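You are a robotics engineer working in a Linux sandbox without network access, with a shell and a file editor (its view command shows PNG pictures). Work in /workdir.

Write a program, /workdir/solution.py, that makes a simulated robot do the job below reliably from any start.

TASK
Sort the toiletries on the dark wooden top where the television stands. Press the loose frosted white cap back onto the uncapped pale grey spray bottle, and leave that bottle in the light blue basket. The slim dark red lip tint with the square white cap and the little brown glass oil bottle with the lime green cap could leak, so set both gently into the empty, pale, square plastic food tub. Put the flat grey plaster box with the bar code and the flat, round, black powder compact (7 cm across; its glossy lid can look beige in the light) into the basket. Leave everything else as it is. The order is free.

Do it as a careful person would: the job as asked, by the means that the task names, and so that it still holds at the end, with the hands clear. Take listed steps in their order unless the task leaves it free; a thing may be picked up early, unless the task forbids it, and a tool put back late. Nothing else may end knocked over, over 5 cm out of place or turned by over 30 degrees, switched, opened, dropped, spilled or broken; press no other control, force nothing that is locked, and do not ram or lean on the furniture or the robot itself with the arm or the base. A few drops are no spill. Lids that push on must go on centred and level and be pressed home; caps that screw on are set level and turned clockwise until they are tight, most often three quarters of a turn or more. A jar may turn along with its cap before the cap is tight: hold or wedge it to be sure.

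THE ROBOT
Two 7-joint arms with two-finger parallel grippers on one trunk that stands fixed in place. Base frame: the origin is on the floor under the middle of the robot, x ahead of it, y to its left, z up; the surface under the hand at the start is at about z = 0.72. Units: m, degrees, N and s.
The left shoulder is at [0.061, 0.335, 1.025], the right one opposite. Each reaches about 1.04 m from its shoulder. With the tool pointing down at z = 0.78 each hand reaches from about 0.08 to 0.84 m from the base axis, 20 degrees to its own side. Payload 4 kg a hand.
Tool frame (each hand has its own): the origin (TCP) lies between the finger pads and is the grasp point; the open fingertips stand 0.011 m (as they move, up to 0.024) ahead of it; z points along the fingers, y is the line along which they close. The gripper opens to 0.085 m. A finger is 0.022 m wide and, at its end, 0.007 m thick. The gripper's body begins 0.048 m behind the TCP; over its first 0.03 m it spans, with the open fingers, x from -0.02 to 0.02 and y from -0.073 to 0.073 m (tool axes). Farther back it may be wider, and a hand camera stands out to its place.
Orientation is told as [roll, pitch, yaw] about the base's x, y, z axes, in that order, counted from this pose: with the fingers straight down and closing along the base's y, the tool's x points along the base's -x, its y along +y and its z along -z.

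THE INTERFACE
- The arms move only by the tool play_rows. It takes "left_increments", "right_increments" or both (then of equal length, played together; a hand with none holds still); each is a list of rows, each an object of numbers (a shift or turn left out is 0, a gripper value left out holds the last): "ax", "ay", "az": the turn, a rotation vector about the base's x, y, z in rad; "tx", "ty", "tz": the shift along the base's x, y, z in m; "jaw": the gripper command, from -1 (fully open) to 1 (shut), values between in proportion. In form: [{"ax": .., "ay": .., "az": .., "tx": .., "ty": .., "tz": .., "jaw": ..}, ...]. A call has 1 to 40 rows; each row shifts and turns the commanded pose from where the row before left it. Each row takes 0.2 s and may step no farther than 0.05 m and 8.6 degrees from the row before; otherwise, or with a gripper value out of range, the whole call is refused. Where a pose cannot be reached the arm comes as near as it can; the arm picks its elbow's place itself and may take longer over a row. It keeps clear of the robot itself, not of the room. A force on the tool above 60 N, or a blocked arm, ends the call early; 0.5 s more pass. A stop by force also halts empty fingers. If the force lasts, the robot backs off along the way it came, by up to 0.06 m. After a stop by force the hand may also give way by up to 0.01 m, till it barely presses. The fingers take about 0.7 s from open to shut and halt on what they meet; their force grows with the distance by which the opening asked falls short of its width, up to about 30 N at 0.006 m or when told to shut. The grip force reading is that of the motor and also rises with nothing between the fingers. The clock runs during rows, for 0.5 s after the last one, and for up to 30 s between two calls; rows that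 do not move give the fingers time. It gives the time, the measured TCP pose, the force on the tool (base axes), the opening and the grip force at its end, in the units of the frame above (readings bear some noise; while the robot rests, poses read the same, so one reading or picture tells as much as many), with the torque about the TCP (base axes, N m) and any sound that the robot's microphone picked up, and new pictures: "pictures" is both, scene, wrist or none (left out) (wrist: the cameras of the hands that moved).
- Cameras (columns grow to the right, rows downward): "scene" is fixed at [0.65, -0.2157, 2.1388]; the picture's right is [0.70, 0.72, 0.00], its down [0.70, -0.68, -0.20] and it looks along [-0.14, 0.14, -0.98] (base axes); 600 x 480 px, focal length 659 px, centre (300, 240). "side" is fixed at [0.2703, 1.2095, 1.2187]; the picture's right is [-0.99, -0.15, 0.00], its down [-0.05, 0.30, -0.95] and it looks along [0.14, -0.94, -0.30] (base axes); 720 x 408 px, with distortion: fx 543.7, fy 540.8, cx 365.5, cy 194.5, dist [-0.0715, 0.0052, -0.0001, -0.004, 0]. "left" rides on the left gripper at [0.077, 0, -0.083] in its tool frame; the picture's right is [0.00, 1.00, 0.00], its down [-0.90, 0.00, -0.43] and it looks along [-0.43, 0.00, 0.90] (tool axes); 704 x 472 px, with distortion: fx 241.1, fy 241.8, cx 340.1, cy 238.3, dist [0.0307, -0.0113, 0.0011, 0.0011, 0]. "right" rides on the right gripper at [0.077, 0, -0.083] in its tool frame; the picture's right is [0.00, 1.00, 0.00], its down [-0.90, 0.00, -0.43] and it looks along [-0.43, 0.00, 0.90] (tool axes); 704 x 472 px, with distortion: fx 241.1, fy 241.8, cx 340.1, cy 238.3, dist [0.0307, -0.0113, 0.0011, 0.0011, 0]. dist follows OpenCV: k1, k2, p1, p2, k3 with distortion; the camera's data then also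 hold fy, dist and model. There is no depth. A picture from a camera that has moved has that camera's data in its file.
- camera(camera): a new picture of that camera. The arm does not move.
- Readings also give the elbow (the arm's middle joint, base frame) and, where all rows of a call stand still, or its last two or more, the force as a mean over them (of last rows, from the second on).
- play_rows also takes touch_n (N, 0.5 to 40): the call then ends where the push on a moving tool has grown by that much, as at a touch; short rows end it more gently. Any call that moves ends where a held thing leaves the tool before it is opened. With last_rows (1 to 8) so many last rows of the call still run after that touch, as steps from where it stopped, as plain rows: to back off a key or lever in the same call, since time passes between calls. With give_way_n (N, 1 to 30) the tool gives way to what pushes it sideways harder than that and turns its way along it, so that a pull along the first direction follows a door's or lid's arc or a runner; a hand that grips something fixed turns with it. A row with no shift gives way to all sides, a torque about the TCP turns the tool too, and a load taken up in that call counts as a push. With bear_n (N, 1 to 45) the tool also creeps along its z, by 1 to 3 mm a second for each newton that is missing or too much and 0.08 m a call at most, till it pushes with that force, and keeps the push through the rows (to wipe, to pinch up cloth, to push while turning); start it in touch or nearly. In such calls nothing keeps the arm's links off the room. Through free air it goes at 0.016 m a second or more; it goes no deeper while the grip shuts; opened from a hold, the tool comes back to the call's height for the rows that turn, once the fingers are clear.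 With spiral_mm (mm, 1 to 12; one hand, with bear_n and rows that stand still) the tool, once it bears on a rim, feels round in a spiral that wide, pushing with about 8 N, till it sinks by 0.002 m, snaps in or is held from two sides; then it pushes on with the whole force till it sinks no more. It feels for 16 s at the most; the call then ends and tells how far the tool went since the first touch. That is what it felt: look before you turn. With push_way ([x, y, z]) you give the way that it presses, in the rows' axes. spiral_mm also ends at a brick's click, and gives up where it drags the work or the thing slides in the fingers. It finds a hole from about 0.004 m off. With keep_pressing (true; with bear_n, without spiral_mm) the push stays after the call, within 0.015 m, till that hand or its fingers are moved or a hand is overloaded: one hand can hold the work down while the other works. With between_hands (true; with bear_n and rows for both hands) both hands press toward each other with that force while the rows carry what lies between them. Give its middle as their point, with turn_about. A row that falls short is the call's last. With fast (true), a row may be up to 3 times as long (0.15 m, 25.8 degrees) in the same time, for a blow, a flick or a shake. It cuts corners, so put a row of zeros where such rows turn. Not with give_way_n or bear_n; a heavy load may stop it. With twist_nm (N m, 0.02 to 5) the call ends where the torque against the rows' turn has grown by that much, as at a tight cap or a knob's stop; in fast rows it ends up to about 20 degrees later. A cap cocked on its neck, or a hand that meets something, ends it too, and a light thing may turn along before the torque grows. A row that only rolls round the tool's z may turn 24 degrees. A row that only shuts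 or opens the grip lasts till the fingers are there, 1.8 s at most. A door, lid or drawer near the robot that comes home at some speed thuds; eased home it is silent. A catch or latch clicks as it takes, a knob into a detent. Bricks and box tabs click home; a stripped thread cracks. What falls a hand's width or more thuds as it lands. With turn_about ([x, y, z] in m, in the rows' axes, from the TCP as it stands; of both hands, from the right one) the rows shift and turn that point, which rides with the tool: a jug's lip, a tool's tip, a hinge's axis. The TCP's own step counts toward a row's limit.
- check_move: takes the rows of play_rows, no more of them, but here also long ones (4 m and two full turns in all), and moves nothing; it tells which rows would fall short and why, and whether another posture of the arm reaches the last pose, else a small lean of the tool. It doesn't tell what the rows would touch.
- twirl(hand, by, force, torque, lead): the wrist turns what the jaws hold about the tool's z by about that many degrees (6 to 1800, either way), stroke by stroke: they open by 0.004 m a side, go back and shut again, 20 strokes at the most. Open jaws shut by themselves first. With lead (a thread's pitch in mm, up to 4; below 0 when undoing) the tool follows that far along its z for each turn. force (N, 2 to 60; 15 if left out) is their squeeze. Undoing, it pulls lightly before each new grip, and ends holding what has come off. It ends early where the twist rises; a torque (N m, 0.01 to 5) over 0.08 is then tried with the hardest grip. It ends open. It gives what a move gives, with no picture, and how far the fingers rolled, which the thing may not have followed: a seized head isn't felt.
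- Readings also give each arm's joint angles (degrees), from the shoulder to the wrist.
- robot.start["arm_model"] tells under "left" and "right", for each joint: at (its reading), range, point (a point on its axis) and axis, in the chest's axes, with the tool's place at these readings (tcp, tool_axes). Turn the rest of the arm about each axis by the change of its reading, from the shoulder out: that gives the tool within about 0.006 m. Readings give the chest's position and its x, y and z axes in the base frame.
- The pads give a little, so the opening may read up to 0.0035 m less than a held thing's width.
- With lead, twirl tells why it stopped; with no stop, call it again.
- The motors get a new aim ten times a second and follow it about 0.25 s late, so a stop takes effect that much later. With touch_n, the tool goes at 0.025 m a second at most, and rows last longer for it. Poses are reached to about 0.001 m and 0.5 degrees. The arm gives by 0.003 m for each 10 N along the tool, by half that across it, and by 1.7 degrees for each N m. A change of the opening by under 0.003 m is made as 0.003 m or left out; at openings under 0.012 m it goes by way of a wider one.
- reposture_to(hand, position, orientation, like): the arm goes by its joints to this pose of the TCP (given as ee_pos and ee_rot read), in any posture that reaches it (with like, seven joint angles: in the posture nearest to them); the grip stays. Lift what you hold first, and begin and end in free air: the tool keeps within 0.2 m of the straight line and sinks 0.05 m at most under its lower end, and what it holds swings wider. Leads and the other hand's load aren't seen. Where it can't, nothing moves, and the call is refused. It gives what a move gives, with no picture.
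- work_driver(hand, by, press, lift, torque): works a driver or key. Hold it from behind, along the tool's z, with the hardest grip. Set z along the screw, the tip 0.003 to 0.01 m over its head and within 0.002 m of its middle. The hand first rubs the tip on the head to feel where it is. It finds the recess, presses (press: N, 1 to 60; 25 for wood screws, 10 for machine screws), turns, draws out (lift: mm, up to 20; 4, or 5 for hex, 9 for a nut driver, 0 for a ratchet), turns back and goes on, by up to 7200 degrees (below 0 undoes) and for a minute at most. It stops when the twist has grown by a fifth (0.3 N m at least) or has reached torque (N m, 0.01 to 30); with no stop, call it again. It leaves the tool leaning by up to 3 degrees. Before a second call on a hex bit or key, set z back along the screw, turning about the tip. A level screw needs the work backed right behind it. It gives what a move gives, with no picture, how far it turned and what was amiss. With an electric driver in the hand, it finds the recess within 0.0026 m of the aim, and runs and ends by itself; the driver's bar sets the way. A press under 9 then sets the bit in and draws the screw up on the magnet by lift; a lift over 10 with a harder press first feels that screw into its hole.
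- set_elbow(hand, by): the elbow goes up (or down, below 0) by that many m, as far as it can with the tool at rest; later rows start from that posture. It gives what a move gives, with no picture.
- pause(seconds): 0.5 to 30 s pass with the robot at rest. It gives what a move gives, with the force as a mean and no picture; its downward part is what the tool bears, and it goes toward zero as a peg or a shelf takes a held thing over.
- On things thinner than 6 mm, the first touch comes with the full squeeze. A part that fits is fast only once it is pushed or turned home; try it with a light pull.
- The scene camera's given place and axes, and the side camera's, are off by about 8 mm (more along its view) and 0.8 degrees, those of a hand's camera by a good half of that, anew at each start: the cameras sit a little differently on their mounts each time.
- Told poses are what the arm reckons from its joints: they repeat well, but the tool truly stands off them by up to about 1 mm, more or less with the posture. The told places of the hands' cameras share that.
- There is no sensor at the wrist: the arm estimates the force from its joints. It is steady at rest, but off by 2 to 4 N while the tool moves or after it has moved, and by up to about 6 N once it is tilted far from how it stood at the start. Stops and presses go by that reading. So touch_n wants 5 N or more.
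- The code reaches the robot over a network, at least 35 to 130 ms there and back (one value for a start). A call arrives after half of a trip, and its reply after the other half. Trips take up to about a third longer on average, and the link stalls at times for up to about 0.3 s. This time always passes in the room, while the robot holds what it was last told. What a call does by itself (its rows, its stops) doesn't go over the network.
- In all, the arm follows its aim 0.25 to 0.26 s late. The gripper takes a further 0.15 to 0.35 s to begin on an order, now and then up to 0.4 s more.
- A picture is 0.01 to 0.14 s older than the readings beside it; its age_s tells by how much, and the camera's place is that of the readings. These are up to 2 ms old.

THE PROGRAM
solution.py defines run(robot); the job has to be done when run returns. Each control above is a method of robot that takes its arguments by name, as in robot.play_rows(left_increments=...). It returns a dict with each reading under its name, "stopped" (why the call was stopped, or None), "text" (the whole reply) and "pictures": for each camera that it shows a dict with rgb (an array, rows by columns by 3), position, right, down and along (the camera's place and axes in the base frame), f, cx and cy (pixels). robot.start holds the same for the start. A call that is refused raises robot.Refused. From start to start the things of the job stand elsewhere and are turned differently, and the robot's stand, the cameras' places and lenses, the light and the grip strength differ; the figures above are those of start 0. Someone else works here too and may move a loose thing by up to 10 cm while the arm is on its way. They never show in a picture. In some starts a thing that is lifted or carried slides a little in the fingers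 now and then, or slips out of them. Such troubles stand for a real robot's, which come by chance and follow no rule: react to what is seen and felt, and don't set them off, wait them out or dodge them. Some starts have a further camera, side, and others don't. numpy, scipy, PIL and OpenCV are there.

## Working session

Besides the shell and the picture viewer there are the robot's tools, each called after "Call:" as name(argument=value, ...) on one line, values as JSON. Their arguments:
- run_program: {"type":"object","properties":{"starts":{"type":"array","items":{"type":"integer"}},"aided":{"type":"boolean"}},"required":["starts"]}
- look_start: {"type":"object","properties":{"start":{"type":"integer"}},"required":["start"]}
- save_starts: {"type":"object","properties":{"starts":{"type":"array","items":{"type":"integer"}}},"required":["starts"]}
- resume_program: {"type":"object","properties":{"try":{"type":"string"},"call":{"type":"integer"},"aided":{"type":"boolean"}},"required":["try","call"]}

Start 0 reads:
time_s: 0.0
left_ee_pos: [0.4306, 0.1611, 1.1046]
left_ee_rot: [0.0, 0.1, 0.1]
left_ft_force: [0.0, 0.0, 0.0]
left_moment: [0.0, 0.0, 0.0]
left_opening: 0.0852
left_finger_force: 0.0
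left_joint angles: [8.1, 14.2, -21.6, 80.3, 5.2, 86.5, 150.4]
left_elbow: [0.161, 0.321, 1.433]
right_ee_pos: [0.4915, -0.2326, 1.0448]
right_ee_rot: [0.0, -0.1, 0.0]
right_ft_force: [0.0, 0.0, 0.0]
right_moment: [0.0, 0.0, 0.0]
right_opening: 0.0852
right_finger_force: 0.1
right_joint angles: [-26.3, 32.1, -65.9, 82.5, 29.3, 83.9, 140.7]
right_elbow: [0.2519, -0.435, 1.3839]
chest position: [-0.0, -0.0, 1.0246]
chest axes: [[1.0, -0.0002, 0.0], [0.0002, 1.0, 0.0], [0.0, 0.0, 1.0]]
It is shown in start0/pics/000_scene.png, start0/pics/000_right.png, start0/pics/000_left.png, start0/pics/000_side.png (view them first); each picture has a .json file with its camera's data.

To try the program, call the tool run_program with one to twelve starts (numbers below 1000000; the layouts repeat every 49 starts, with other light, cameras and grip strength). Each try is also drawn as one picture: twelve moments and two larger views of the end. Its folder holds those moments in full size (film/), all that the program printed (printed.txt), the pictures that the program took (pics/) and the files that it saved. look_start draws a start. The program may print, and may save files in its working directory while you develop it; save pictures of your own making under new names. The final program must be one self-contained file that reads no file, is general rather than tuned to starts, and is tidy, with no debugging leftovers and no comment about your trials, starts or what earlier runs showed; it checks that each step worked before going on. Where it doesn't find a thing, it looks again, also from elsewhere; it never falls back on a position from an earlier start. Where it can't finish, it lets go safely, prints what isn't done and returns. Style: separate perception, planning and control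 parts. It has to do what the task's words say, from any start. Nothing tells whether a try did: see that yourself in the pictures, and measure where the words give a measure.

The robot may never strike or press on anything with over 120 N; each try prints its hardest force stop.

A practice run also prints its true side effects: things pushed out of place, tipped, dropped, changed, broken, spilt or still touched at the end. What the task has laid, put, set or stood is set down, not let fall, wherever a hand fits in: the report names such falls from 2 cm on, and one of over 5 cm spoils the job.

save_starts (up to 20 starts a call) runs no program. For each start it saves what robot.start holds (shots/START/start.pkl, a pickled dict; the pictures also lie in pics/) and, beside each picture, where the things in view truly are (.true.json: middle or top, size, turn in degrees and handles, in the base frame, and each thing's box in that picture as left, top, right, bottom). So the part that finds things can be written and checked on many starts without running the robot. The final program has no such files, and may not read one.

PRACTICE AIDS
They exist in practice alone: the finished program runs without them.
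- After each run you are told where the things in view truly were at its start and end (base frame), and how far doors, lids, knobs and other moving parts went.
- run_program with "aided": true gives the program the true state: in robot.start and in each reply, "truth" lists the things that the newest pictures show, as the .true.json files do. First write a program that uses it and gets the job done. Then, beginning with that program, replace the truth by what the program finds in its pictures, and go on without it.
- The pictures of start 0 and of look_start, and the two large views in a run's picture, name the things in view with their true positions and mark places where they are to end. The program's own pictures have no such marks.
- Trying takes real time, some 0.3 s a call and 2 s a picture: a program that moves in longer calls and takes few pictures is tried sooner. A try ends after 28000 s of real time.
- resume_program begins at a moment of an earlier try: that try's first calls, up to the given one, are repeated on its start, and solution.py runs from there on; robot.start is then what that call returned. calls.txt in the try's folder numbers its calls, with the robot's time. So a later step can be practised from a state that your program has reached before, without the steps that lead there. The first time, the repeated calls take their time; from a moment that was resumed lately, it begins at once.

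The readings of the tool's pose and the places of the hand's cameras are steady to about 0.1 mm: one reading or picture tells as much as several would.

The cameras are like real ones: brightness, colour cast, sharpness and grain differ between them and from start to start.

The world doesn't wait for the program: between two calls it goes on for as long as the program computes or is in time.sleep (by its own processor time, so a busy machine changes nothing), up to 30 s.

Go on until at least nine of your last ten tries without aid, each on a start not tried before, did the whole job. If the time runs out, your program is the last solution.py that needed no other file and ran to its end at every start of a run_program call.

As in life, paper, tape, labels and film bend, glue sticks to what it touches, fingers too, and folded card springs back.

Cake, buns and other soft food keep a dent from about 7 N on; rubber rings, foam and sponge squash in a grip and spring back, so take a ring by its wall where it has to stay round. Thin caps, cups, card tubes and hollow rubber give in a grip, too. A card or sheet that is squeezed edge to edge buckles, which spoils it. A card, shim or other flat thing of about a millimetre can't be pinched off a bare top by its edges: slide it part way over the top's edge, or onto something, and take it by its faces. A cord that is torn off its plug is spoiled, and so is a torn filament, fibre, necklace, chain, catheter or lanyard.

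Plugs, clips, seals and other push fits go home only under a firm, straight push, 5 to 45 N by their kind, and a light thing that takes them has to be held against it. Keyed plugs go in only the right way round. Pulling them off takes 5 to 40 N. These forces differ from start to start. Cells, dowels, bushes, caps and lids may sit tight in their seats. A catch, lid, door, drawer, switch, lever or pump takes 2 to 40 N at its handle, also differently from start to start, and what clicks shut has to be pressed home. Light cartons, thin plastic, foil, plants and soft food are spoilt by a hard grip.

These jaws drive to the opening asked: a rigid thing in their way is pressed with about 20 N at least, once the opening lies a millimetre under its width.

```bash
cd /workdir; ls -laR . | head -60; cat start0/pics/*.json; nproc; python3 -V; pip list 2>/dev/null
```

```text
.:
total 16
drwxr-xr-x  4 agent agent 4096 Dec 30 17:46 .
drwxr-xr-x 22 root  root  4096 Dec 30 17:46 ..
drwxr-xr-x  2 agent agent 4096 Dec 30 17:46 pics
drwxr-xr-x  3 agent agent 4096 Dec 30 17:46 start0

./pics:
total 8
drwxr-xr-x 2 agent agent 4096 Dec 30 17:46 .
drwxr-xr-x 4 agent agent 4096 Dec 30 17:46 ..

./start0:
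total 12
drwxr-xr-x 3 agent agent 4096 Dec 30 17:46 .
drwxr-xr-x 4 agent agent 4096 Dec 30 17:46 ..
drwxr-xr-x 2 agent agent 4096 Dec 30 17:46 pics

./start0/pics:
total 1604
drwxr-xr-x 2 agent agent   4096 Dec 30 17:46 .
drwxr-xr-x 3 agent agent   4096 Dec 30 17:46 ..
-rw-r--r-- 1 agent agent    272 Jan  1  1970 000_left.json
-rw-r--r-- 1 agent agent 419783 Jan  1  1970 000_left.png
-rw-r--r-- 1 agent agent    274 Jan  1  1970 000_right.json
-rw-r--r-- 1 agent agent 394965 Jan  1  1970 000_right.png
-rw-r--r-- 1 agent agent    196 Jan  1  1970 000_scene.json
-rw-r--r-- 1 agent agent 407228 Jan  1  1970 000_scene.png
-rw-r--r-- 1 agent agent    278 Jan  1  1970 000_side.json
-rw-r--r-- 1 agent agent 388238 Jan  1  1970 000_side.png
{"position": [0.3549, 0.1606, 1.1873], "right": [-0.0019, 1.0, 0.003], "down": [0.9028, 0.0005, 0.4298], "along": [0.4298, 0.0035, -0.9028], "f": 241.1, "cx": 340.1, "cy": 238.3, "fy": 241.8, "dist": [0.0307, -0.0113, 0.0011, 0.0011, 0], "model": "radial", "age_s": 0.019}{"position": [0.4138, -0.2333, 1.1277], "right": [0.0007, 1.0, 0.0029], "down": [0.9016, -0.0019, 0.4326], "along": [0.4326, 0.0024, -0.9016], "f": 241.1, "cx": 340.1, "cy": 238.3, "fy": 241.8, "dist": [0.0307, -0.0113, 0.0011, 0.0011, 0], "model": "radial", "age_s": 0.031}{"position": [0.65, -0.2157, 2.1388], "right": [0.6962, 0.7179, 0.0], "down": [0.7039, -0.6826, -0.1962], "along": [-0.1409, 0.1366, -0.9806], "f": 659.4, "cx": 300.0, "cy": 240.0, "age_s": 0.043}{"position": [0.2703, 1.2095, 1.2187], "right": [-0.9888, -0.1493, 0.0], "down": [-0.0453, 0.3003, -0.9528], "along": [0.1423, -0.9421, -0.3037], "f": 543.7, "cx": 365.5, "cy": 194.5, "fy": 540.8, "dist": [-0.0715, 0.0052, -0.0001, -0.004, 0], "model": "radial", "age_s": 0.041}2
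Python 3.13.15
```

View /workdir/start0/pics/000_scene.png

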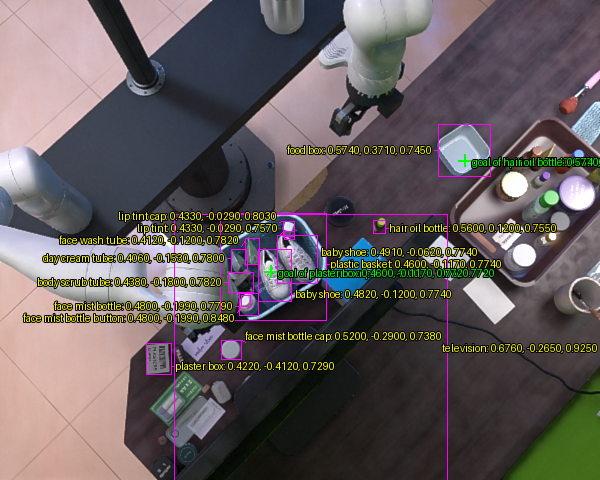

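View /workdir/start0/pics/000_right.png

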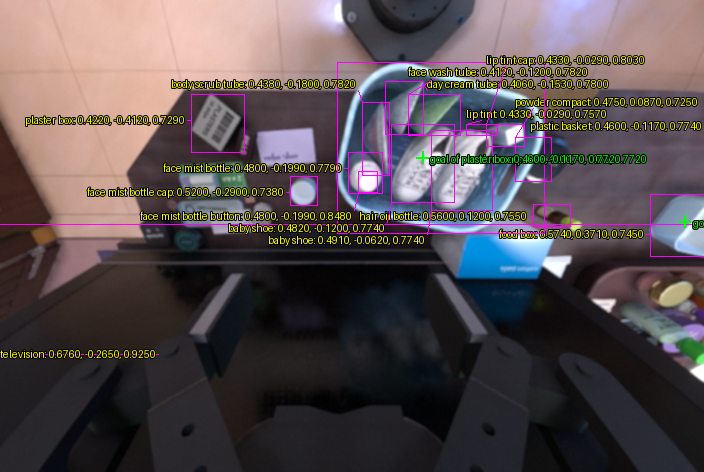

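View /workdir/start0/pics/000_left.png

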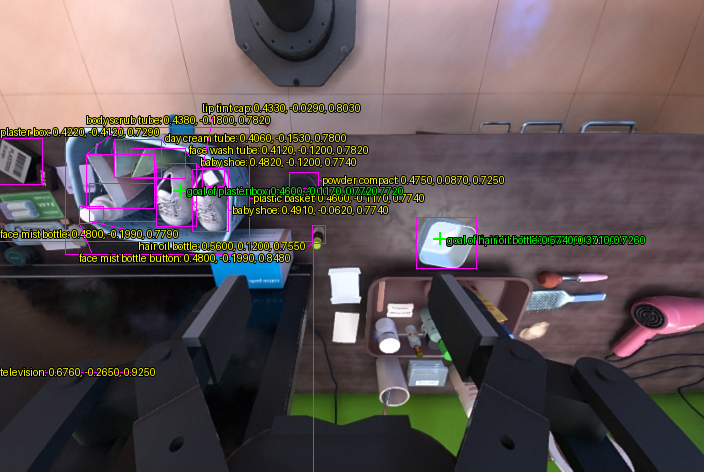

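View /workdir/start0/pics/000_side.png

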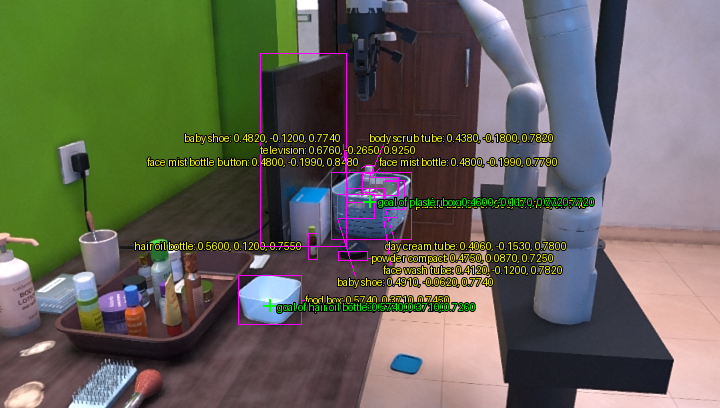

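Call:
save_starts(starts=[0,1,2,3,4,5,6,7,8,9,10,11,12,13,14,15,16,17,18,19])

```text
shots/0: start.pkl, pics/000_scene.true.json, pics/000_right.true.json, pics/000_left.true.json, pics/000_side.true.json
shots/1: start.pkl, pics/000_scene.true.json, pics/000_right.true.json, pics/000_left.true.json, pics/000_side.true.json
shots/2: start.pkl, pics/000_scene.true.json, pics/000_right.true.json, pics/000_left.true.json, pics/000_side.true.json
shots/3: start.pkl, pics/000_scene.true.json, pics/000_right.true.json, pics/000_left.true.json, pics/000_side.true.json
shots/4: start.pkl, pics/000_scene.true.json, pics/000_right.true.json, pics/000_left.true.json, pics/000_side.true.json
shots/5: start.pkl, pics/000_scene.true.json, pics/000_right.true.json, pics/000_left.true.json, pics/000_side.true.json
shots/6: start.pkl, pics/000_scene.true.json, pics/000_right.true.json, pics/000_left.true.json, pics/000_side.true.json
shots/7: start.pkl, pics/000_scene.true.json, pics/000_right.true.json, pics/000_left.true.json, pics/000_side.true.json
shots/8: start.pkl, pics/000_scene.true.json, pics/000_right.true.json, pics/000_left.true.json, pics/000_side.true.json
shots/9: start.pkl, pics/000_scene.true.json, pics/000_right.true.json, pics/000_left.true.json, pics/000_side.true.json
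shots/10: start.pkl, pics/000_scene.true.json, pics/000_right.true.json, pics/000_left.true.json, pics/000_side.true.json
shots/11: start.pkl, pics/000_scene.true.json, pics/000_right.true.json, pics/000_left.true.json, pics/000_side.true.json
shots/12: start.pkl, pics/000_scene.true.json, pics/000_right.true.json, pics/000_left.true.json, pics/000_side.true.json
shots/13: start.pkl, pics/000_scene.true.json, pics/000_right.true.json, pics/000_left.true.json, pics/000_side.true.json
shots/14: start.pkl, pics/000_scene.true.json, pics/000_right.true.json, pics/000_left.true.json, pics/000_side.true.json
shots/15: start.pkl, pics/000_scene.true.json, pics/000_right.true.json, pics/000_left.true.json, pics/000_side.true.json
shots/16: start.pkl, pics/000_scene.true.json, pics/000_right.true.json, pics/000_left.true.json, pics/000_side.true.json
shots/17: start.pkl, pics/000_scene.true.json, pics/000_right.true.json, pics/000_left.true.json, pics/000_side.true.json
shots/18: start.pkl, pics/000_scene.true.json, pics/000_right.true.json, pics/000_left.true.json, pics/000_side.true.json
shots/19: start.pkl, pics/000_scene.true.json, pics/000_right.true.json, pics/000_left.true.json, pics/000_side.true.json
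```

```bash
cd /workdir; ls shots shots/0 shots/0/*; python3 -c "
import numpy, scipy, cv2, PIL; print(numpy.__version__, scipy.__version__, cv2.__version__, PIL.__version__)"; python3 -c "help('modules')" 2>/dev/null | tail -80; free -g; which gcc g++ cc clang
```

```text
shots/0/start.pkl

shots:
0
1
10
11
12
13
14
15
16
17
18
19
2
3
4
5
6
7
8
9

shots/0:
pics
start.pkl

shots/0/pics:
000_left.json
000_left.png
000_left.true.json
000_right.json
000_right.png
000_right.true.json
000_scene.json
000_scene.png
000_scene.true.json
000_side.json
000_side.png
000_side.true.json
2.3.5 1.16.1 4.12.0 12.3.0
__future__          _string             fileinput           resource
__hello__           _strptime           fnmatch             rlcompleter
__phello__          _struct             fractions           robot_link
_abc                _suggestions        fsspec              runpy
_aix_support        _symtable           ftplib              sched
_android_support    _sysconfig          functools           scipy
_apple_support      _sysconfigdata__linux_x86_64-linux-gnu gc                  secrets
_ast                _testbuffer         genericpath         select
_asyncio            _testcapi           getopt              selectors
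_bisect             _testclinic         getpass             shelve
_blake2             _testclinic_limited gettext             shlex
_bz2                _testexternalinspection glfw                shutil
_codecs             _testimportmultiple glob                signal
_codecs_cn          _testinternalcapi   graphlib            site
_codecs_hk          _testlimitedcapi    grp                 smtplib
_codecs_iso2022     _testmultiphase     gzip                socket
_codecs_jp          _testsinglephase    hashlib             socketserver
_codecs_kr          _thread             heapq               sqlite3
_codecs_tw          _threading_local    hmac                sre_compile
_collections        _tokenize           html                sre_constants
_collections_abc    _tracemalloc        http                sre_parse
_colorize           _typing             idlelib             ssl
_compat_pickle      _uuid               imaplib             stat
_compression        _warnings           importlib           statistics
_contextvars        _weakref            importlib_resources string
_csv                _weakrefset         inspect             stringprep
_ctypes             _xxtestfuzz         io                  struct
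_ctypes_test        _zoneinfo           ipaddress           subprocess
_curses             abc                 itertools           symtable
_curses_panel       absl                json                sys
_datetime           antigravity         keyword             sysconfig
_dbm                argparse            linecache           syslog
_decimal            array               locale              tabnanny
_elementtree        ast                 logging             tarfile
_functools          asyncio             lzma                tempfile
_gdbm               atexit              mailbox             termios
_hashlib            base64              marshal             test
_heapq              bdb                 math                textwrap
_imp                binascii            mimetypes           this
_interpchannels     bisect              mmap                threading
_interpqueues       builtins            modulefinder        time
_interpreters       bz2                 mujoco              timeit
_io                 cProfile            multiprocessing     tkinter
_ios_support        calendar            netrc               token
_json               cmath               ntpath              tokenize
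_locale             cmd                 nturl2path          tomllib
_lsprof             code                numbers             trace
_lzma               codecs              numpy               traceback
_markupbase         codeop              opcode              tracemalloc
_md5                collections         operator            tty
_multibytecodec     colorsys            optparse            turtle
_multiprocessing    compileall          os                  turtledemo
_opcode             concurrent          pathlib             types
_opcode_metadata    configparser        pdb                 typing
_operator           contextlib          pickle              typing_extensions
_osx_support        contextvars         pickletools         unicodedata
_pickle             copy                pkgutil             unittest
_posixshmem         copyreg             platform            urllib
_posixsubprocess    csv                 plistlib            uuid
_py_abc             ctypes              poplib              venv
_pydatetime         curses              posix               warnings
_pydecimal          cv2                 posixpath           wave
_pyio               dataclasses         pprint              weakref
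_pylong             datetime            profile             webbrowser
_pyrepl             dbm                 pstats              wsgiref
_queue              decimal             pty                 xml
_random             difflib             pwd                 xmlrpc
_sha1               dis                 py_compile          xxlimited
_sha2               doctest             pyclbr              xxlimited_35
_sha3               email               pydoc               xxsubtype
_signal             encodings           pydoc_data          zipapp
_sitebuiltins       ensurepip           pyexpat             zipfile
_socket             enum                queue               zipimport
_sqlite3            errno               quopri              zipp
_sre                etils               random              zlib
_ssl                faulthandler        re                  zoneinfo

Enter any module name to get more help.  Or, type "modules spam" to search
for modules whose name or summary contain the string "spam".

               total        used        free      shared  buff/cache   available
Mem:               3           0           3           0           0           3
Swap:              0           0           0which: no gcc in (/usr/local/sbin:/usr/local/bin:/usr/sbin:/usr/bin:/sbin:/bin)
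which: no g++ in (/usr/local/sbin:/usr/local/bin:/usr/sbin:/usr/bin:/sbin:/bin)
which: no cc in (/usr/local/sbin:/usr/local/bin:/usr/sbin:/usr/bin:/sbin:/bin)
which: no clang in (/usr/local/sbin:/usr/local/bin:/usr/sbin:/usr/bin:/sbin:/bin)
```

```bash
cd /workdir; cat shots/0/pics/000_scene.true.json; echo; python3 -c "
import pickle
d=pickle.load(open('shots/0/start.pkl','rb'))
for k,v in d.items():
    if k=='pictures':
        for c,p in v.items(): print(c,{a:(b if a!='rgb' else b.shape) for a,b in p.items()})
    else: print(k,':',repr(v))
"
```

```text
{"time_s": 0.0, "things": [{"name": "face mist bottle", "centre": [0.48, -0.199, 0.779], "size": [0.039, 0.039, 0.112], "yaw": 30.0, "tilt": 0, "foot_top_z": [0.723, 0.835], "box": [239, 293, 258, 315]}, {"name": "lip tint", "centre": [0.433, -0.029, 0.757], "size": [0.018, 0.018, 0.068], "yaw": -65.0, "tilt": 0, "foot_top_z": [0.723, 0.791], "box": [284, 231, 294, 239]}, {"name": "food box", "centre": [0.574, 0.371, 0.745], "size": [0.092, 0.092, 0.05], "yaw": 168.0, "tilt": 0, "foot_top_z": [0.72, 0.77], "box": [438, 124, 490, 176]}, {"name": "hair oil bottle", "centre": [0.56, 0.12, 0.755], "size": [0.021, 0.021, 0.07], "yaw": -90.0, "tilt": 0, "foot_top_z": [0.72, 0.79], "box": [373, 220, 385, 233]}, {"name": "powder compact", "centre": [0.475, 0.087, 0.725], "size": [0.068, 0.068, 0.011], "yaw": -103.0, "tilt": 0, "foot_top_z": [0.72, 0.731]}, {"name": "plastic basket", "centre": [0.46, -0.117, 0.774], "size": [0.221, 0.161, 0.109], "yaw": -103.0, "tilt": 0, "foot_top_z": [0.72, 0.829], "handles": [[0.485, -0.011, 0.823], [0.436, -0.223, 0.823]], "box": [220, 213, 326, 320]}, {"name": "plaster box", "centre": [0.422, -0.412, 0.729], "size": [0.06, 0.047, 0.018], "yaw": -40.0, "tilt": 0, "foot_top_z": [0.72, 0.738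], "box": [146, 343, 171, 374]}, {"name": "face mist bottle button", "centre": [0.48, -0.199, 0.848], "handles": [[0.48, -0.199, 0.855]], "moves": "slides", "axis": [0.0, 0.0, -1.0], "now": -0.0, "shut_open": [0.0, 0.005], "box": [241, 295, 250, 306]}, {"name": "television", "centre": [0.676, -0.265, 0.925], "size": [0.74, 0.183, 0.411], "yaw": -90.0, "tilt": 0, "foot_top_z": [0.72, 1.131], "box": [174, 214, 447, 480]}, {"name": "body scrub tube", "centre": [0.438, -0.18, 0.782], "size": [0.078, 0.035, 0.098], "yaw": -171.0, "tilt": 180, "foot_top_z": [0.733, 0.831], "box": [228, 272, 253, 292]}, {"name": "day cream tube", "centre": [0.406, -0.153, 0.78], "size": [0.054, 0.03, 0.094], "yaw": 161.0, "tilt": 180, "foot_top_z": [0.733, 0.827], "box": [231, 249, 247, 272]}, {"name": "baby shoe", "centre": [0.482, -0.12, 0.774], "corners": [[0.529, -0.125, 0.764], [0.432, -0.091, 0.764], [0.423, -0.11, 0.764], [0.521, -0.148, 0.766]], "top_z": 0.81, "box": [258, 249, 291, 301]}, {"name": "face wash tube", "centre": [0.412, -0.12, 0.782], "size": [0.052, 0.03, 0.098], "yaw": 140.0, "tilt": 180, "foot_top_z": [0.733, 0.831], "box": [245, 238, 259, 264]}, {"name": "face mist bottle cap", "centre": [0.52, -0.29, 0.738], "size": [0.039, 0.039, 0.036], "yaw": -90.0, "tilt": 0, "foot_top_z": [0.72, 0.756], "box": [221, 340, 241, 359]}, {"name": "baby shoe", "centre": [0.491, -0.062, 0.774], "corners": [[0.539, -0.056, 0.766], [0.435, -0.044, 0.764], [0.434, -0.065, 0.764], [0.535, -0.08, 0.764]], "top_z": 0.81, "box": [277, 235, 317, 283]}, {"name": "lip tint cap", "centre": [0.433, -0.029, 0.803], "size": [0.018, 0.018, 0.042], "yaw": -65.0, "tilt": 0, "foot_top_z": [0.782, 0.824], "box": [283, 221, 294, 236]}]}
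stopped : None
text : 'time_s: 0.0\nleft_ee_pos: [0.4306, 0.1611, 1.1046]\nleft_ee_rot: [0.0, 0.1, 0.1]\nleft_ft_force: [0.0, 0.0, 0.0]\nleft_moment: [0.0, 0.0, 0.0]\nleft_opening: 0.0852\nleft_finger_force: 0.0\nleft_joint angles: [8.1, 14.2, -21.6, 80.3, 5.2, 86.5, 150.4]\nleft_elbow: [0.161, 0.321, 1.433]\nright_ee_pos: [0.4915, -0.2326, 1.0448]\nright_ee_rot: [0.0, -0.1, 0.0]\nright_ft_force: [0.0, 0.0, 0.0]\nright_moment: [0.0, 0.0, 0.0]\nright_opening: 0.0852\nright_finger_force: 0.1\nright_joint angles: [-26.3, 32.1, -65.9, 82.5, 29.3, 83.9, 140.7]\nright_elbow: [0.2519, -0.435, 1.3839]\nchest position: [-0.0, -0.0, 1.0246]\nchest axes: [[1.0, -0.0002, 0.0], [0.0002, 1.0, 0.0], [0.0, 0.0, 1.0]]'
time_s : 0.0
left_ee_pos : [0.4306, 0.1611, 1.1046]
left_ee_rot : [0.0, 0.1, 0.1]
left_ft_force : [0.0, 0.0, 0.0]
left_moment : [0.0, 0.0, 0.0]
left_opening : 0.0852
left_finger_force : 0.0
left_joint angles : [8.1, 14.2, -21.6, 80.3, 5.2, 86.5, 150.4]
left_elbow : [0.161, 0.321, 1.433]
right_ee_pos : [0.4915, -0.2326, 1.0448]
right_ee_rot : [0.0, -0.1, 0.0]
right_ft_force : [0.0, 0.0, 0.0]
right_moment : [0.0, 0.0, 0.0]
right_opening : 0.0852
right_finger_force : 0.1
right_joint angles : [-26.3, 32.1, -65.9, 82.5, 29.3, 83.9, 140.7]
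right_elbow : [0.2519, -0.435, 1.3839]
chest position : [-0.0, -0.0, 1.0246]
chest axes : [[1.0, -0.0002, 0.0], [0.0002, 1.0, 0.0], [0.0, 0.0, 1.0]]
scene {'position': array([ 0.65  , -0.2157,  2.1388]), 'right': array([0.6962, 0.7179, 0.    ]), 'down': array([ 0.7039, -0.6826, -0.1962]), 'along': array([-0.1409,  0.1366, -0.9806]), 'f': 659.4, 'cx': 300.0, 'cy': 240.0, 'age_s': 0.043, 'rgb': (480, 600, 3)}
right {'position': array([ 0.4138, -0.2333,  1.1277]), 'right': array([7.0e-04, 1.0e+00, 2.9e-03]), 'down': array([ 0.9016, -0.0019,  0.4326]), 'along': array([ 0.4326,  0.0024, -0.9016]), 'f': 241.1, 'cx': 340.1, 'cy': 238.3, 'fy': 241.8, 'dist': array([ 0.0307, -0.0113,  0.0011,  0.0011,  0.    ]), 'model': 'radial', 'age_s': 0.031, 'rgb': (472, 704, 3)}
left {'position': array([0.3549, 0.1606, 1.1873]), 'right': array([-0.0019,  1.    ,  0.003 ]), 'down': array([9.028e-01, 5.000e-04, 4.298e-01]), 'along': array([ 0.4298,  0.0035, -0.9028]), 'f': 241.1, 'cx': 340.1, 'cy': 238.3, 'fy': 241.8, 'dist': array([ 0.0307, -0.0113,  0.0011,  0.0011,  0.    ]), 'model': 'radial', 'age_s': 0.019, 'rgb': (472, 704, 3)}
side {'position': array([0.2703, 1.2095, 1.2187]), 'right': array([-0.9888, -0.1493,  0.    ]), 'down': array([-0.0453,  0.3003, -0.9528]), 'along': array([ 0.1423, -0.9421, -0.3037]), 'f': 543.7, 'cx': 365.5, 'cy': 194.5, 'fy': 540.8, 'dist': array([-0.0715,  0.0052, -0.0001, -0.004 ,  0.    ]), 'model': 'radial', 'age_s': 0.041, 'rgb': (408, 720, 3)}
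arm_model : {'left': {'at': [8.13, 14.23, -21.61, 80.33, 5.19, 86.48, 150.42], 'range': [[-175.0, 175.0], [-126.0, 126.0], [-175.0, 175.0], [2.0, 145.0], [-175.0, 175.0], [-117.0, 117.0], [-175.0, 175.0]], 'point': [[0.06, 0.33, -0.1284], [0.0608, 0.3353, 0.0], [0.1129, 0.3343, 0.2039], [0.161, 0.3215, 0.4084], [0.339, 0.2136, 0.396], [0.431, 0.1615, 0.3893], [0.4307, 0.1614, 0.2219]], 'axis': [[0.0, 0.0, -1.0], [0.1414, 0.99, 0.0], [0.2434, -0.0348, 0.9693], [0.4848, 0.8699, -0.0905], [0.869, -0.4908, -0.0626], [0.4918, 0.8707, -0.0002], [-0.0011, 0.0004, -1.0]], 'slides': [False, False, False, False, False, False, False], 'tcp': [0.4306, 0.1614, 0.0798], 'tool_axes': [[-1.0, -0.0021, 0.0011], [-0.0021, 1.0, 0.0004], [-0.0011, 0.0004, -1.0]]}, 'right': {'at': [-26.3, 32.14, -65.93, 82.52, 29.29, 83.87, 140.73], 'range': [[-175.0, 175.0], [-126.0, 126.0], [-175.0, 175.0], [2.0, 145.0], [-175.0, 175.0], [-117.0, 117.0], [-175.0, 175.0]], 'point': [[0.06, -0.33, -0.1284], [0.0576, -0.3348, 0.0], [0.1551, -0.3901, 0.1781], [0.2522, -0.4352, 0.3594], [0.4095, -0.2996, 0.3406], [0.4909, -0.2328, 0.3295], [0.4912, -0.2325, 0.1621]], 'axis': [[0.0, 0.0, 1.0], [0.4431, 0.8965, 0.0], [-0.4769, 0.2357, -0.8467], [-0.5124, 0.7082, 0.4858], [-0.7702, -0.6292, 0.1048], [-0.6327, 0.7744, -0.0009], [-0.0021, -0.0005, 1.0]], 'slides': [False, False, False, False, False, False, False], 'tcp': [0.4915, -0.2325, 0.02], 'tool_axes': [[-1.0, 0.0003, -0.0021], [0.0003, 1.0, 0.0005], [0.0021, 0.0005, -1.0]]}}
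```

Call:
save_starts(starts=[20,21,22,23,24,25,26,27,28,29])

```text
shots/20: start.pkl, pics/000_scene.true.json, pics/000_right.true.json, pics/000_left.true.json, pics/000_side.true.json
shots/21: start.pkl, pics/000_scene.true.json, pics/000_right.true.json, pics/000_left.true.json, pics/000_side.true.json
shots/22: start.pkl, pics/000_scene.true.json, pics/000_right.true.json, pics/000_left.true.json, pics/000_side.true.json
shots/23: start.pkl, pics/000_scene.true.json, pics/000_right.true.json, pics/000_left.true.json, pics/000_side.true.json
shots/24: start.pkl, pics/000_scene.true.json, pics/000_right.true.json, pics/000_left.true.json, pics/000_side.true.json
shots/25: start.pkl, pics/000_scene.true.json, pics/000_right.true.json, pics/000_left.true.json, pics/000_side.true.json
shots/26: start.pkl, pics/000_scene.true.json, pics/000_right.true.json, pics/000_left.true.json, pics/000_side.true.json
shots/27: start.pkl, pics/000_scene.true.json, pics/000_right.true.json, pics/000_left.true.json, pics/000_side.true.json
shots/28: start.pkl, pics/000_scene.true.json, pics/000_right.true.json, pics/000_left.true.json, pics/000_side.true.json
shots/29: start.pkl, pics/000_scene.true.json, pics/000_right.true.json, pics/000_left.true.json, pics/000_side.true.json
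```

```bash
cd /workdir; cat > lib_truth.py <<'E'
import json,glob,pickle,os
def truth(s):
    T={}
    for f in sorted(glob.glob(f'shots/{s}/pics/*.true.json')):
        for t in json.load(open(f))['things']:
            k=t['name']
            if k=='baby shoe':
                k='shoe%.3f'%t['centre'][1]
            T[k]=t
    return T
def start(s): return pickle.load(open(f'shots/{s}/start.pkl','rb'))
E
python3 -c "
from lib_truth import *
names=set()
for s in range(30):
    T=truth(s); names|=set(k for k in T if not k.startswith('shoe'))
    def f(k):
        if k not in T: return '   --   '
        t=T[k]; return '%.3f,%.3f,%.3f,%4d'%(*t['centre'],t.get('yaw',0))+('T%d'%t['tilt'] if t.get('tilt') else '')
    print(s,'|'.join(f(k) for k in ['plastic basket','face mist bottle','lip tint','face mist bottle cap','plaster box','powder compact','hair oil bottle','food box']))
print(names)
"
```

```text
0 0.460,-0.117,0.774,-103|0.480,-0.199,0.779,  30|0.433,-0.029,0.757, -65|0.520,-0.290,0.738, -90|0.422,-0.412,0.729, -40|0.475,0.087,0.725,-103|0.560,0.120,0.755, -90|0.574,0.371,0.745, 168
1 0.460,-0.117,0.774,-103|0.480,-0.199,0.779,  30|0.433,-0.029,0.757, -65|   --   |0.422,-0.411,0.729, -40|0.577,0.243,0.725, -29|0.560,0.120,0.755, -90|0.558,0.427,0.745,-118
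2 0.596,0.016,0.774,-148|0.553,-0.056,0.779, -15|0.639,0.098,0.757,-110|0.516,-0.148,0.738,-135|0.361,-0.165,0.729, -85|0.878,0.358,0.725,-109|0.834,0.113,0.755,-135|0.889,0.192,0.745,-171
3 0.632,0.052,0.774,-148|0.588,-0.021,0.779, -15|0.675,0.133,0.757,-110|0.552,-0.113,0.738,-135|0.397,-0.130,0.729, -85|0.744,0.198,0.725, 147|0.870,0.149,0.755,-135|0.891,0.250,0.745, -56
4 0.561,-0.019,0.774,-148|0.517,-0.091,0.779, -15|0.604,0.062,0.757,-110|0.481,-0.184,0.738,-135|0.326,-0.201,0.729, -85|0.689,0.142,0.725, 139|0.799,0.078,0.755,-135|0.838,0.212,0.745,  81
5 0.596,0.016,0.774,-148|0.553,-0.056,0.779, -15|0.639,0.098,0.757,-110|0.516,-0.148,0.738,-135|0.361,-0.165,0.729, -85|0.891,0.328,0.725, -23|0.834,0.113,0.755,-135|0.774,0.244,0.745, -93
6 0.596,0.016,0.774,-148|0.553,-0.056,0.779, -15|0.639,0.098,0.757,-110|0.516,-0.148,0.738,-135|0.361,-0.165,0.729, -85|0.743,0.137,0.725,  78|0.834,0.113,0.755,-135|0.861,0.323,0.745,-116
7 0.561,-0.019,0.774,-148|0.517,-0.091,0.779, -15|0.604,0.062,0.757,-110|0.481,-0.184,0.738,-135|0.326,-0.201,0.729, -85|0.682,0.155,0.725, -48|0.799,0.078,0.755,-135|0.847,0.265,0.745,-113
8 0.596,0.016,0.774,-148|0.553,-0.056,0.779, -15|0.639,0.098,0.757,-110|0.516,-0.148,0.738,-135|0.361,-0.165,0.729, -85|0.880,0.168,0.725, 133|0.834,0.113,0.755,-135|0.836,0.307,0.745, 126
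9 0.526,0.016,0.774,-148|0.482,-0.056,0.779, -15|0.569,0.098,0.757,-110|0.446,-0.148,0.738,-135|0.291,-0.165,0.729, -85|0.665,0.141,0.725, -82|0.764,0.113,0.755,-135|0.755,0.265,0.745,  65
10 0.561,0.051,0.774,-148|0.517,-0.021,0.779, -15|0.604,0.133,0.757,-110|0.481,-0.113,0.738,-135|0.326,-0.130,0.729, -85|0.834,0.284,0.725, 116|0.799,0.149,0.755,-135|0.878,0.424,0.745,  63
11 0.461,0.483,0.774,-103|0.481,0.401,0.779,  30|0.433,0.571,0.757, -65|   --   |0.423,0.188,0.729, -40|0.448,0.711,0.725, 154|0.560,0.720,0.755, -90|0.570,0.879,0.745, -58
12 0.461,0.433,0.774,-103|0.481,0.351,0.779,  30|0.433,0.521,0.757, -65|   --   |0.423,0.138,0.729, -40|0.448,0.676,0.725,-113|0.560,0.670,0.755, -90|0.515,0.922,0.745, -64
13 0.561,0.051,0.774,-148|0.517,-0.021,0.779, -15|0.604,0.133,0.757,-110|   --   |0.326,-0.130,0.729, -85|0.706,0.172,0.725, 176|0.799,0.149,0.755,-135|0.890,0.320,0.745, 172
14 0.561,-0.019,0.774,-148|0.517,-0.091,0.779, -15|0.604,0.062,0.757,-110|   --   |0.326,-0.201,0.729, -85|0.916,0.152,0.725,  22|0.799,0.078,0.755,-135|0.835,0.250,0.745,  19
15 0.632,0.051,0.774,-148|0.588,-0.021,0.779, -15|0.675,0.133,0.757,-110|0.552,-0.113,0.738,-135|0.397,-0.130,0.729, -85|0.744,0.233,0.725, -55|0.870,0.148,0.755,-135|0.929,0.294,0.745, 108
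16 0.526,0.016,0.774,-148|0.482,-0.056,0.779, -15|0.569,0.098,0.757,-110|0.445,-0.148,0.738,-135|0.291,-0.165,0.729, -85|0.693,0.247,0.725, 171|0.764,0.113,0.755,-135|0.863,0.361,0.745,-176
17 0.596,0.016,0.774,-148|0.553,-0.056,0.779, -15|0.639,0.098,0.757,-110|0.516,-0.148,0.738,-135|0.361,-0.165,0.729, -85|0.762,0.172,0.725, -40|0.834,0.113,0.755,-135|0.942,0.384,0.745, -94
18 0.596,0.016,0.774,-148|0.553,-0.056,0.779, -15|0.639,0.098,0.757,-110|0.516,-0.148,0.738,-135|0.361,-0.165,0.729, -85|0.750,0.131,0.725, -36|0.834,0.113,0.755,-135|0.904,0.372,0.745, -61
19 0.561,-0.019,0.774,-148|0.517,-0.092,0.779, -15|0.604,0.062,0.757,-110|0.481,-0.184,0.738,-135|0.326,-0.201,0.729, -85|0.776,0.209,0.725,-121|0.799,0.078,0.755,-135|0.943,0.303,0.745, 174
20 0.667,0.016,0.774,-148|0.623,-0.056,0.779, -15|0.710,0.098,0.757,-110|0.587,-0.148,0.738,-135|0.432,-0.165,0.729, -85|0.805,0.147,0.725, -81|0.905,0.113,0.755,-135|0.914,0.250,0.745,  17
21 0.561,-0.019,0.774,-148|0.517,-0.091,0.779, -15|0.604,0.062,0.757,-110|0.481,-0.184,0.738,-135|0.326,-0.201,0.729, -85|0.718,0.095,0.725,  15|0.799,0.078,0.755,-135|0.950,0.207,0.745,-110
22 0.526,0.016,0.774,-148|0.482,-0.056,0.779, -15|0.569,0.098,0.757,-110|0.446,-0.148,0.738,-135|0.291,-0.165,0.729, -85|0.892,0.204,0.725, 125|0.764,0.113,0.755,-135|0.758,0.286,0.745,-172
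23 0.561,-0.019,0.774,-148|0.517,-0.092,0.779, -15|0.604,0.062,0.757,-110|0.481,-0.184,0.738,-135|0.326,-0.201,0.729, -85|0.692,0.113,0.725, 132|0.799,0.078,0.755,-135|0.929,0.390,0.745,  64
24 0.561,0.051,0.774,-148|0.517,-0.021,0.779, -15|0.604,0.133,0.757,-110|0.481,-0.113,0.738,-135|0.326,-0.130,0.729, -85|0.664,0.202,0.725, -38|0.799,0.149,0.755,-135|0.827,0.257,0.745,-125
25 0.596,0.016,0.774,-148|0.553,-0.056,0.779, -15|0.639,0.098,0.757,-110|0.516,-0.148,0.738,-135|0.361,-0.165,0.729, -85|0.740,0.159,0.725,  22|0.834,0.113,0.755,-135|0.916,0.195,0.745,-165
26 0.561,0.051,0.774,-148|0.517,-0.021,0.779, -15|0.604,0.133,0.757,-110|0.481,-0.113,0.738,-135|0.326,-0.130,0.729, -85|0.807,0.284,0.725,-142|0.799,0.149,0.755,-135|0.889,0.418,0.745, 144
27 0.461,0.483,0.774,-103|0.481,0.401,0.779,  30|0.433,0.571,0.757, -65|   --   |0.423,0.188,0.729, -40|0.469,0.688,0.725,   7|0.560,0.720,0.755, -90|0.562,0.884,0.745,-108
28 0.632,-0.019,0.774,-148|0.588,-0.091,0.779, -15|0.675,0.062,0.757,-110|   --   |0.397,-0.201,0.729, -85|0.764,0.127,0.725,-135|0.870,0.078,0.755,-135|0.935,0.279,0.745, -53
29 0.632,0.052,0.774,-148|0.588,-0.021,0.779, -15|0.675,0.133,0.757,-110|0.552,-0.113,0.738,-135|0.397,-0.130,0.729, -85|0.777,0.176,0.725, 169|0.870,0.149,0.755,-135|0.890,0.284,0.745, -27
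{'soap box', 'finger ring', 'floss box', 'eraser', 'face mist bottle', 'battery pack', 'day cream tube', 'lid', 'day cream tube cap', 'hair oil bottle', 'body scrub tube', 'pill box lid', 'floss box lid', 'pill box', 'face mist bottle cap', 'powder compact lid', 'plastic basket', 'lip tint', 'face wash tube', 'television', 'earbud case lid', 'food box', 'coat button', 'cotton pad box', 'lip tint cap', 'powder compact', 'paper slip', 'plaster box', 'face mist bottle button'}
```

```bash
cd /workdir; python3 -c "
import cv2,numpy as np
ims=[cv2.imread(f'shots/{s}/pics/000_scene.png') for s in range(0,6)]
cv2.imwrite('pics/m1.png',np.vstack([np.hstack(ims[:3]),np.hstack(ims[3:])]))
"
```

```text
(no output)
```

View /workdir/pics/m1.png

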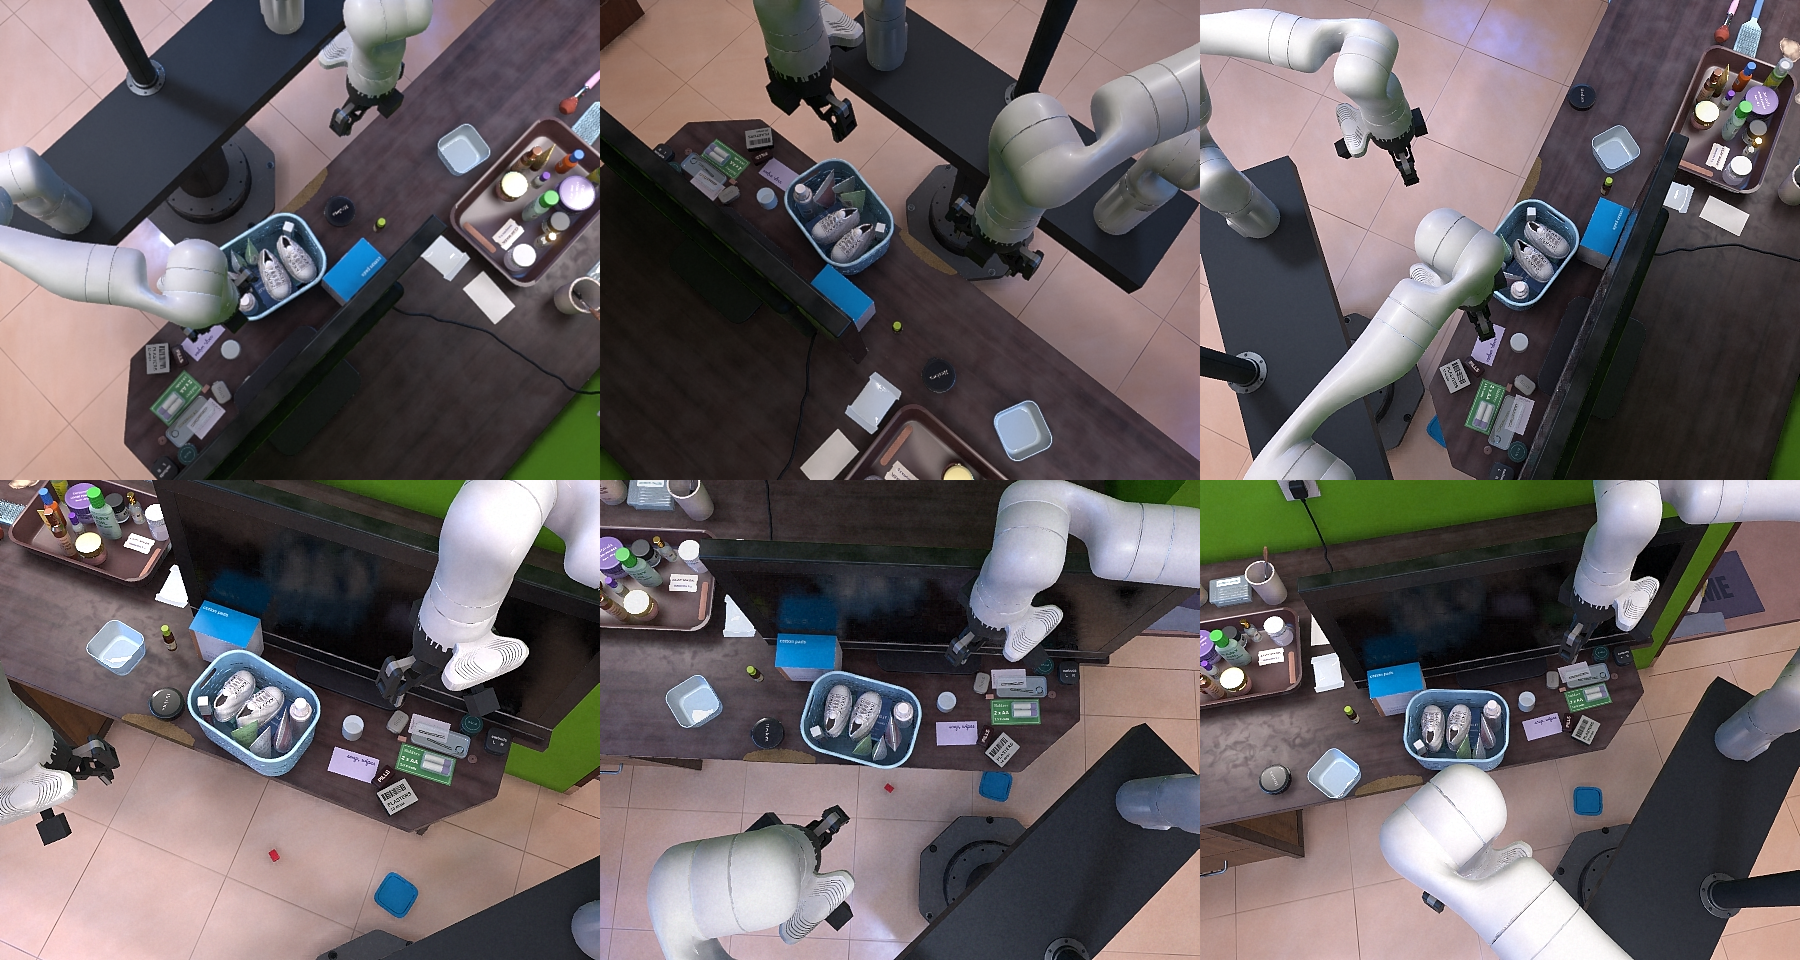

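Call:
save_starts(starts=[30,31,32,33,34,35,36,37,38,39,40,41,42,43,44,45,46,47,48])

```text
shots/30: start.pkl, pics/000_scene.true.json, pics/000_right.true.json, pics/000_left.true.json, pics/000_side.true.json
shots/31: start.pkl, pics/000_scene.true.json, pics/000_right.true.json, pics/000_left.true.json, pics/000_side.true.json
shots/32: start.pkl, pics/000_scene.true.json, pics/000_right.true.json, pics/000_left.true.json, pics/000_side.true.json
shots/33: start.pkl, pics/000_scene.true.json, pics/000_right.true.json, pics/000_left.true.json, pics/000_side.true.json
shots/34: start.pkl, pics/000_scene.true.json, pics/000_right.true.json, pics/000_left.true.json, pics/000_side.true.json
shots/35: start.pkl, pics/000_scene.true.json, pics/000_right.true.json, pics/000_left.true.json, pics/000_side.true.json
shots/36: start.pkl, pics/000_scene.true.json, pics/000_right.true.json, pics/000_left.true.json, pics/000_side.true.json
shots/37: start.pkl, pics/000_scene.true.json, pics/000_right.true.json, pics/000_left.true.json, pics/000_side.true.json
shots/38: start.pkl, pics/000_scene.true.json, pics/000_right.true.json, pics/000_left.true.json, pics/000_side.true.json
shots/39: start.pkl, pics/000_scene.true.json, pics/000_right.true.json, pics/000_left.true.json, pics/000_side.true.json
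shots/40: start.pkl, pics/000_scene.true.json, pics/000_right.true.json, pics/000_left.true.json, pics/000_side.true.json
shots/41: start.pkl, pics/000_scene.true.json, pics/000_right.true.json, pics/000_left.true.json, pics/000_side.true.json
shots/42: start.pkl, pics/000_scene.true.json, pics/000_right.true.json, pics/000_left.true.json, pics/000_side.true.json
shots/43: start.pkl, pics/000_scene.true.json, pics/000_right.true.json, pics/000_left.true.json, pics/000_side.true.json
shots/44: start.pkl, pics/000_scene.true.json, pics/000_right.true.json, pics/000_left.true.json, pics/000_side.true.json
shots/45: start.pkl, pics/000_scene.true.json, pics/000_right.true.json, pics/000_left.true.json, pics/000_side.true.json
shots/46: start.pkl, pics/000_scene.true.json, pics/000_right.true.json, pics/000_left.true.json, pics/000_side.true.json
shots/47: start.pkl, pics/000_scene.true.json, pics/000_right.true.json, pics/000_left.true.json, pics/000_side.true.json
shots/48: start.pkl, pics/000_scene.true.json, pics/000_right.true.json, pics/000_left.true.json, pics/000_side.true.json
```

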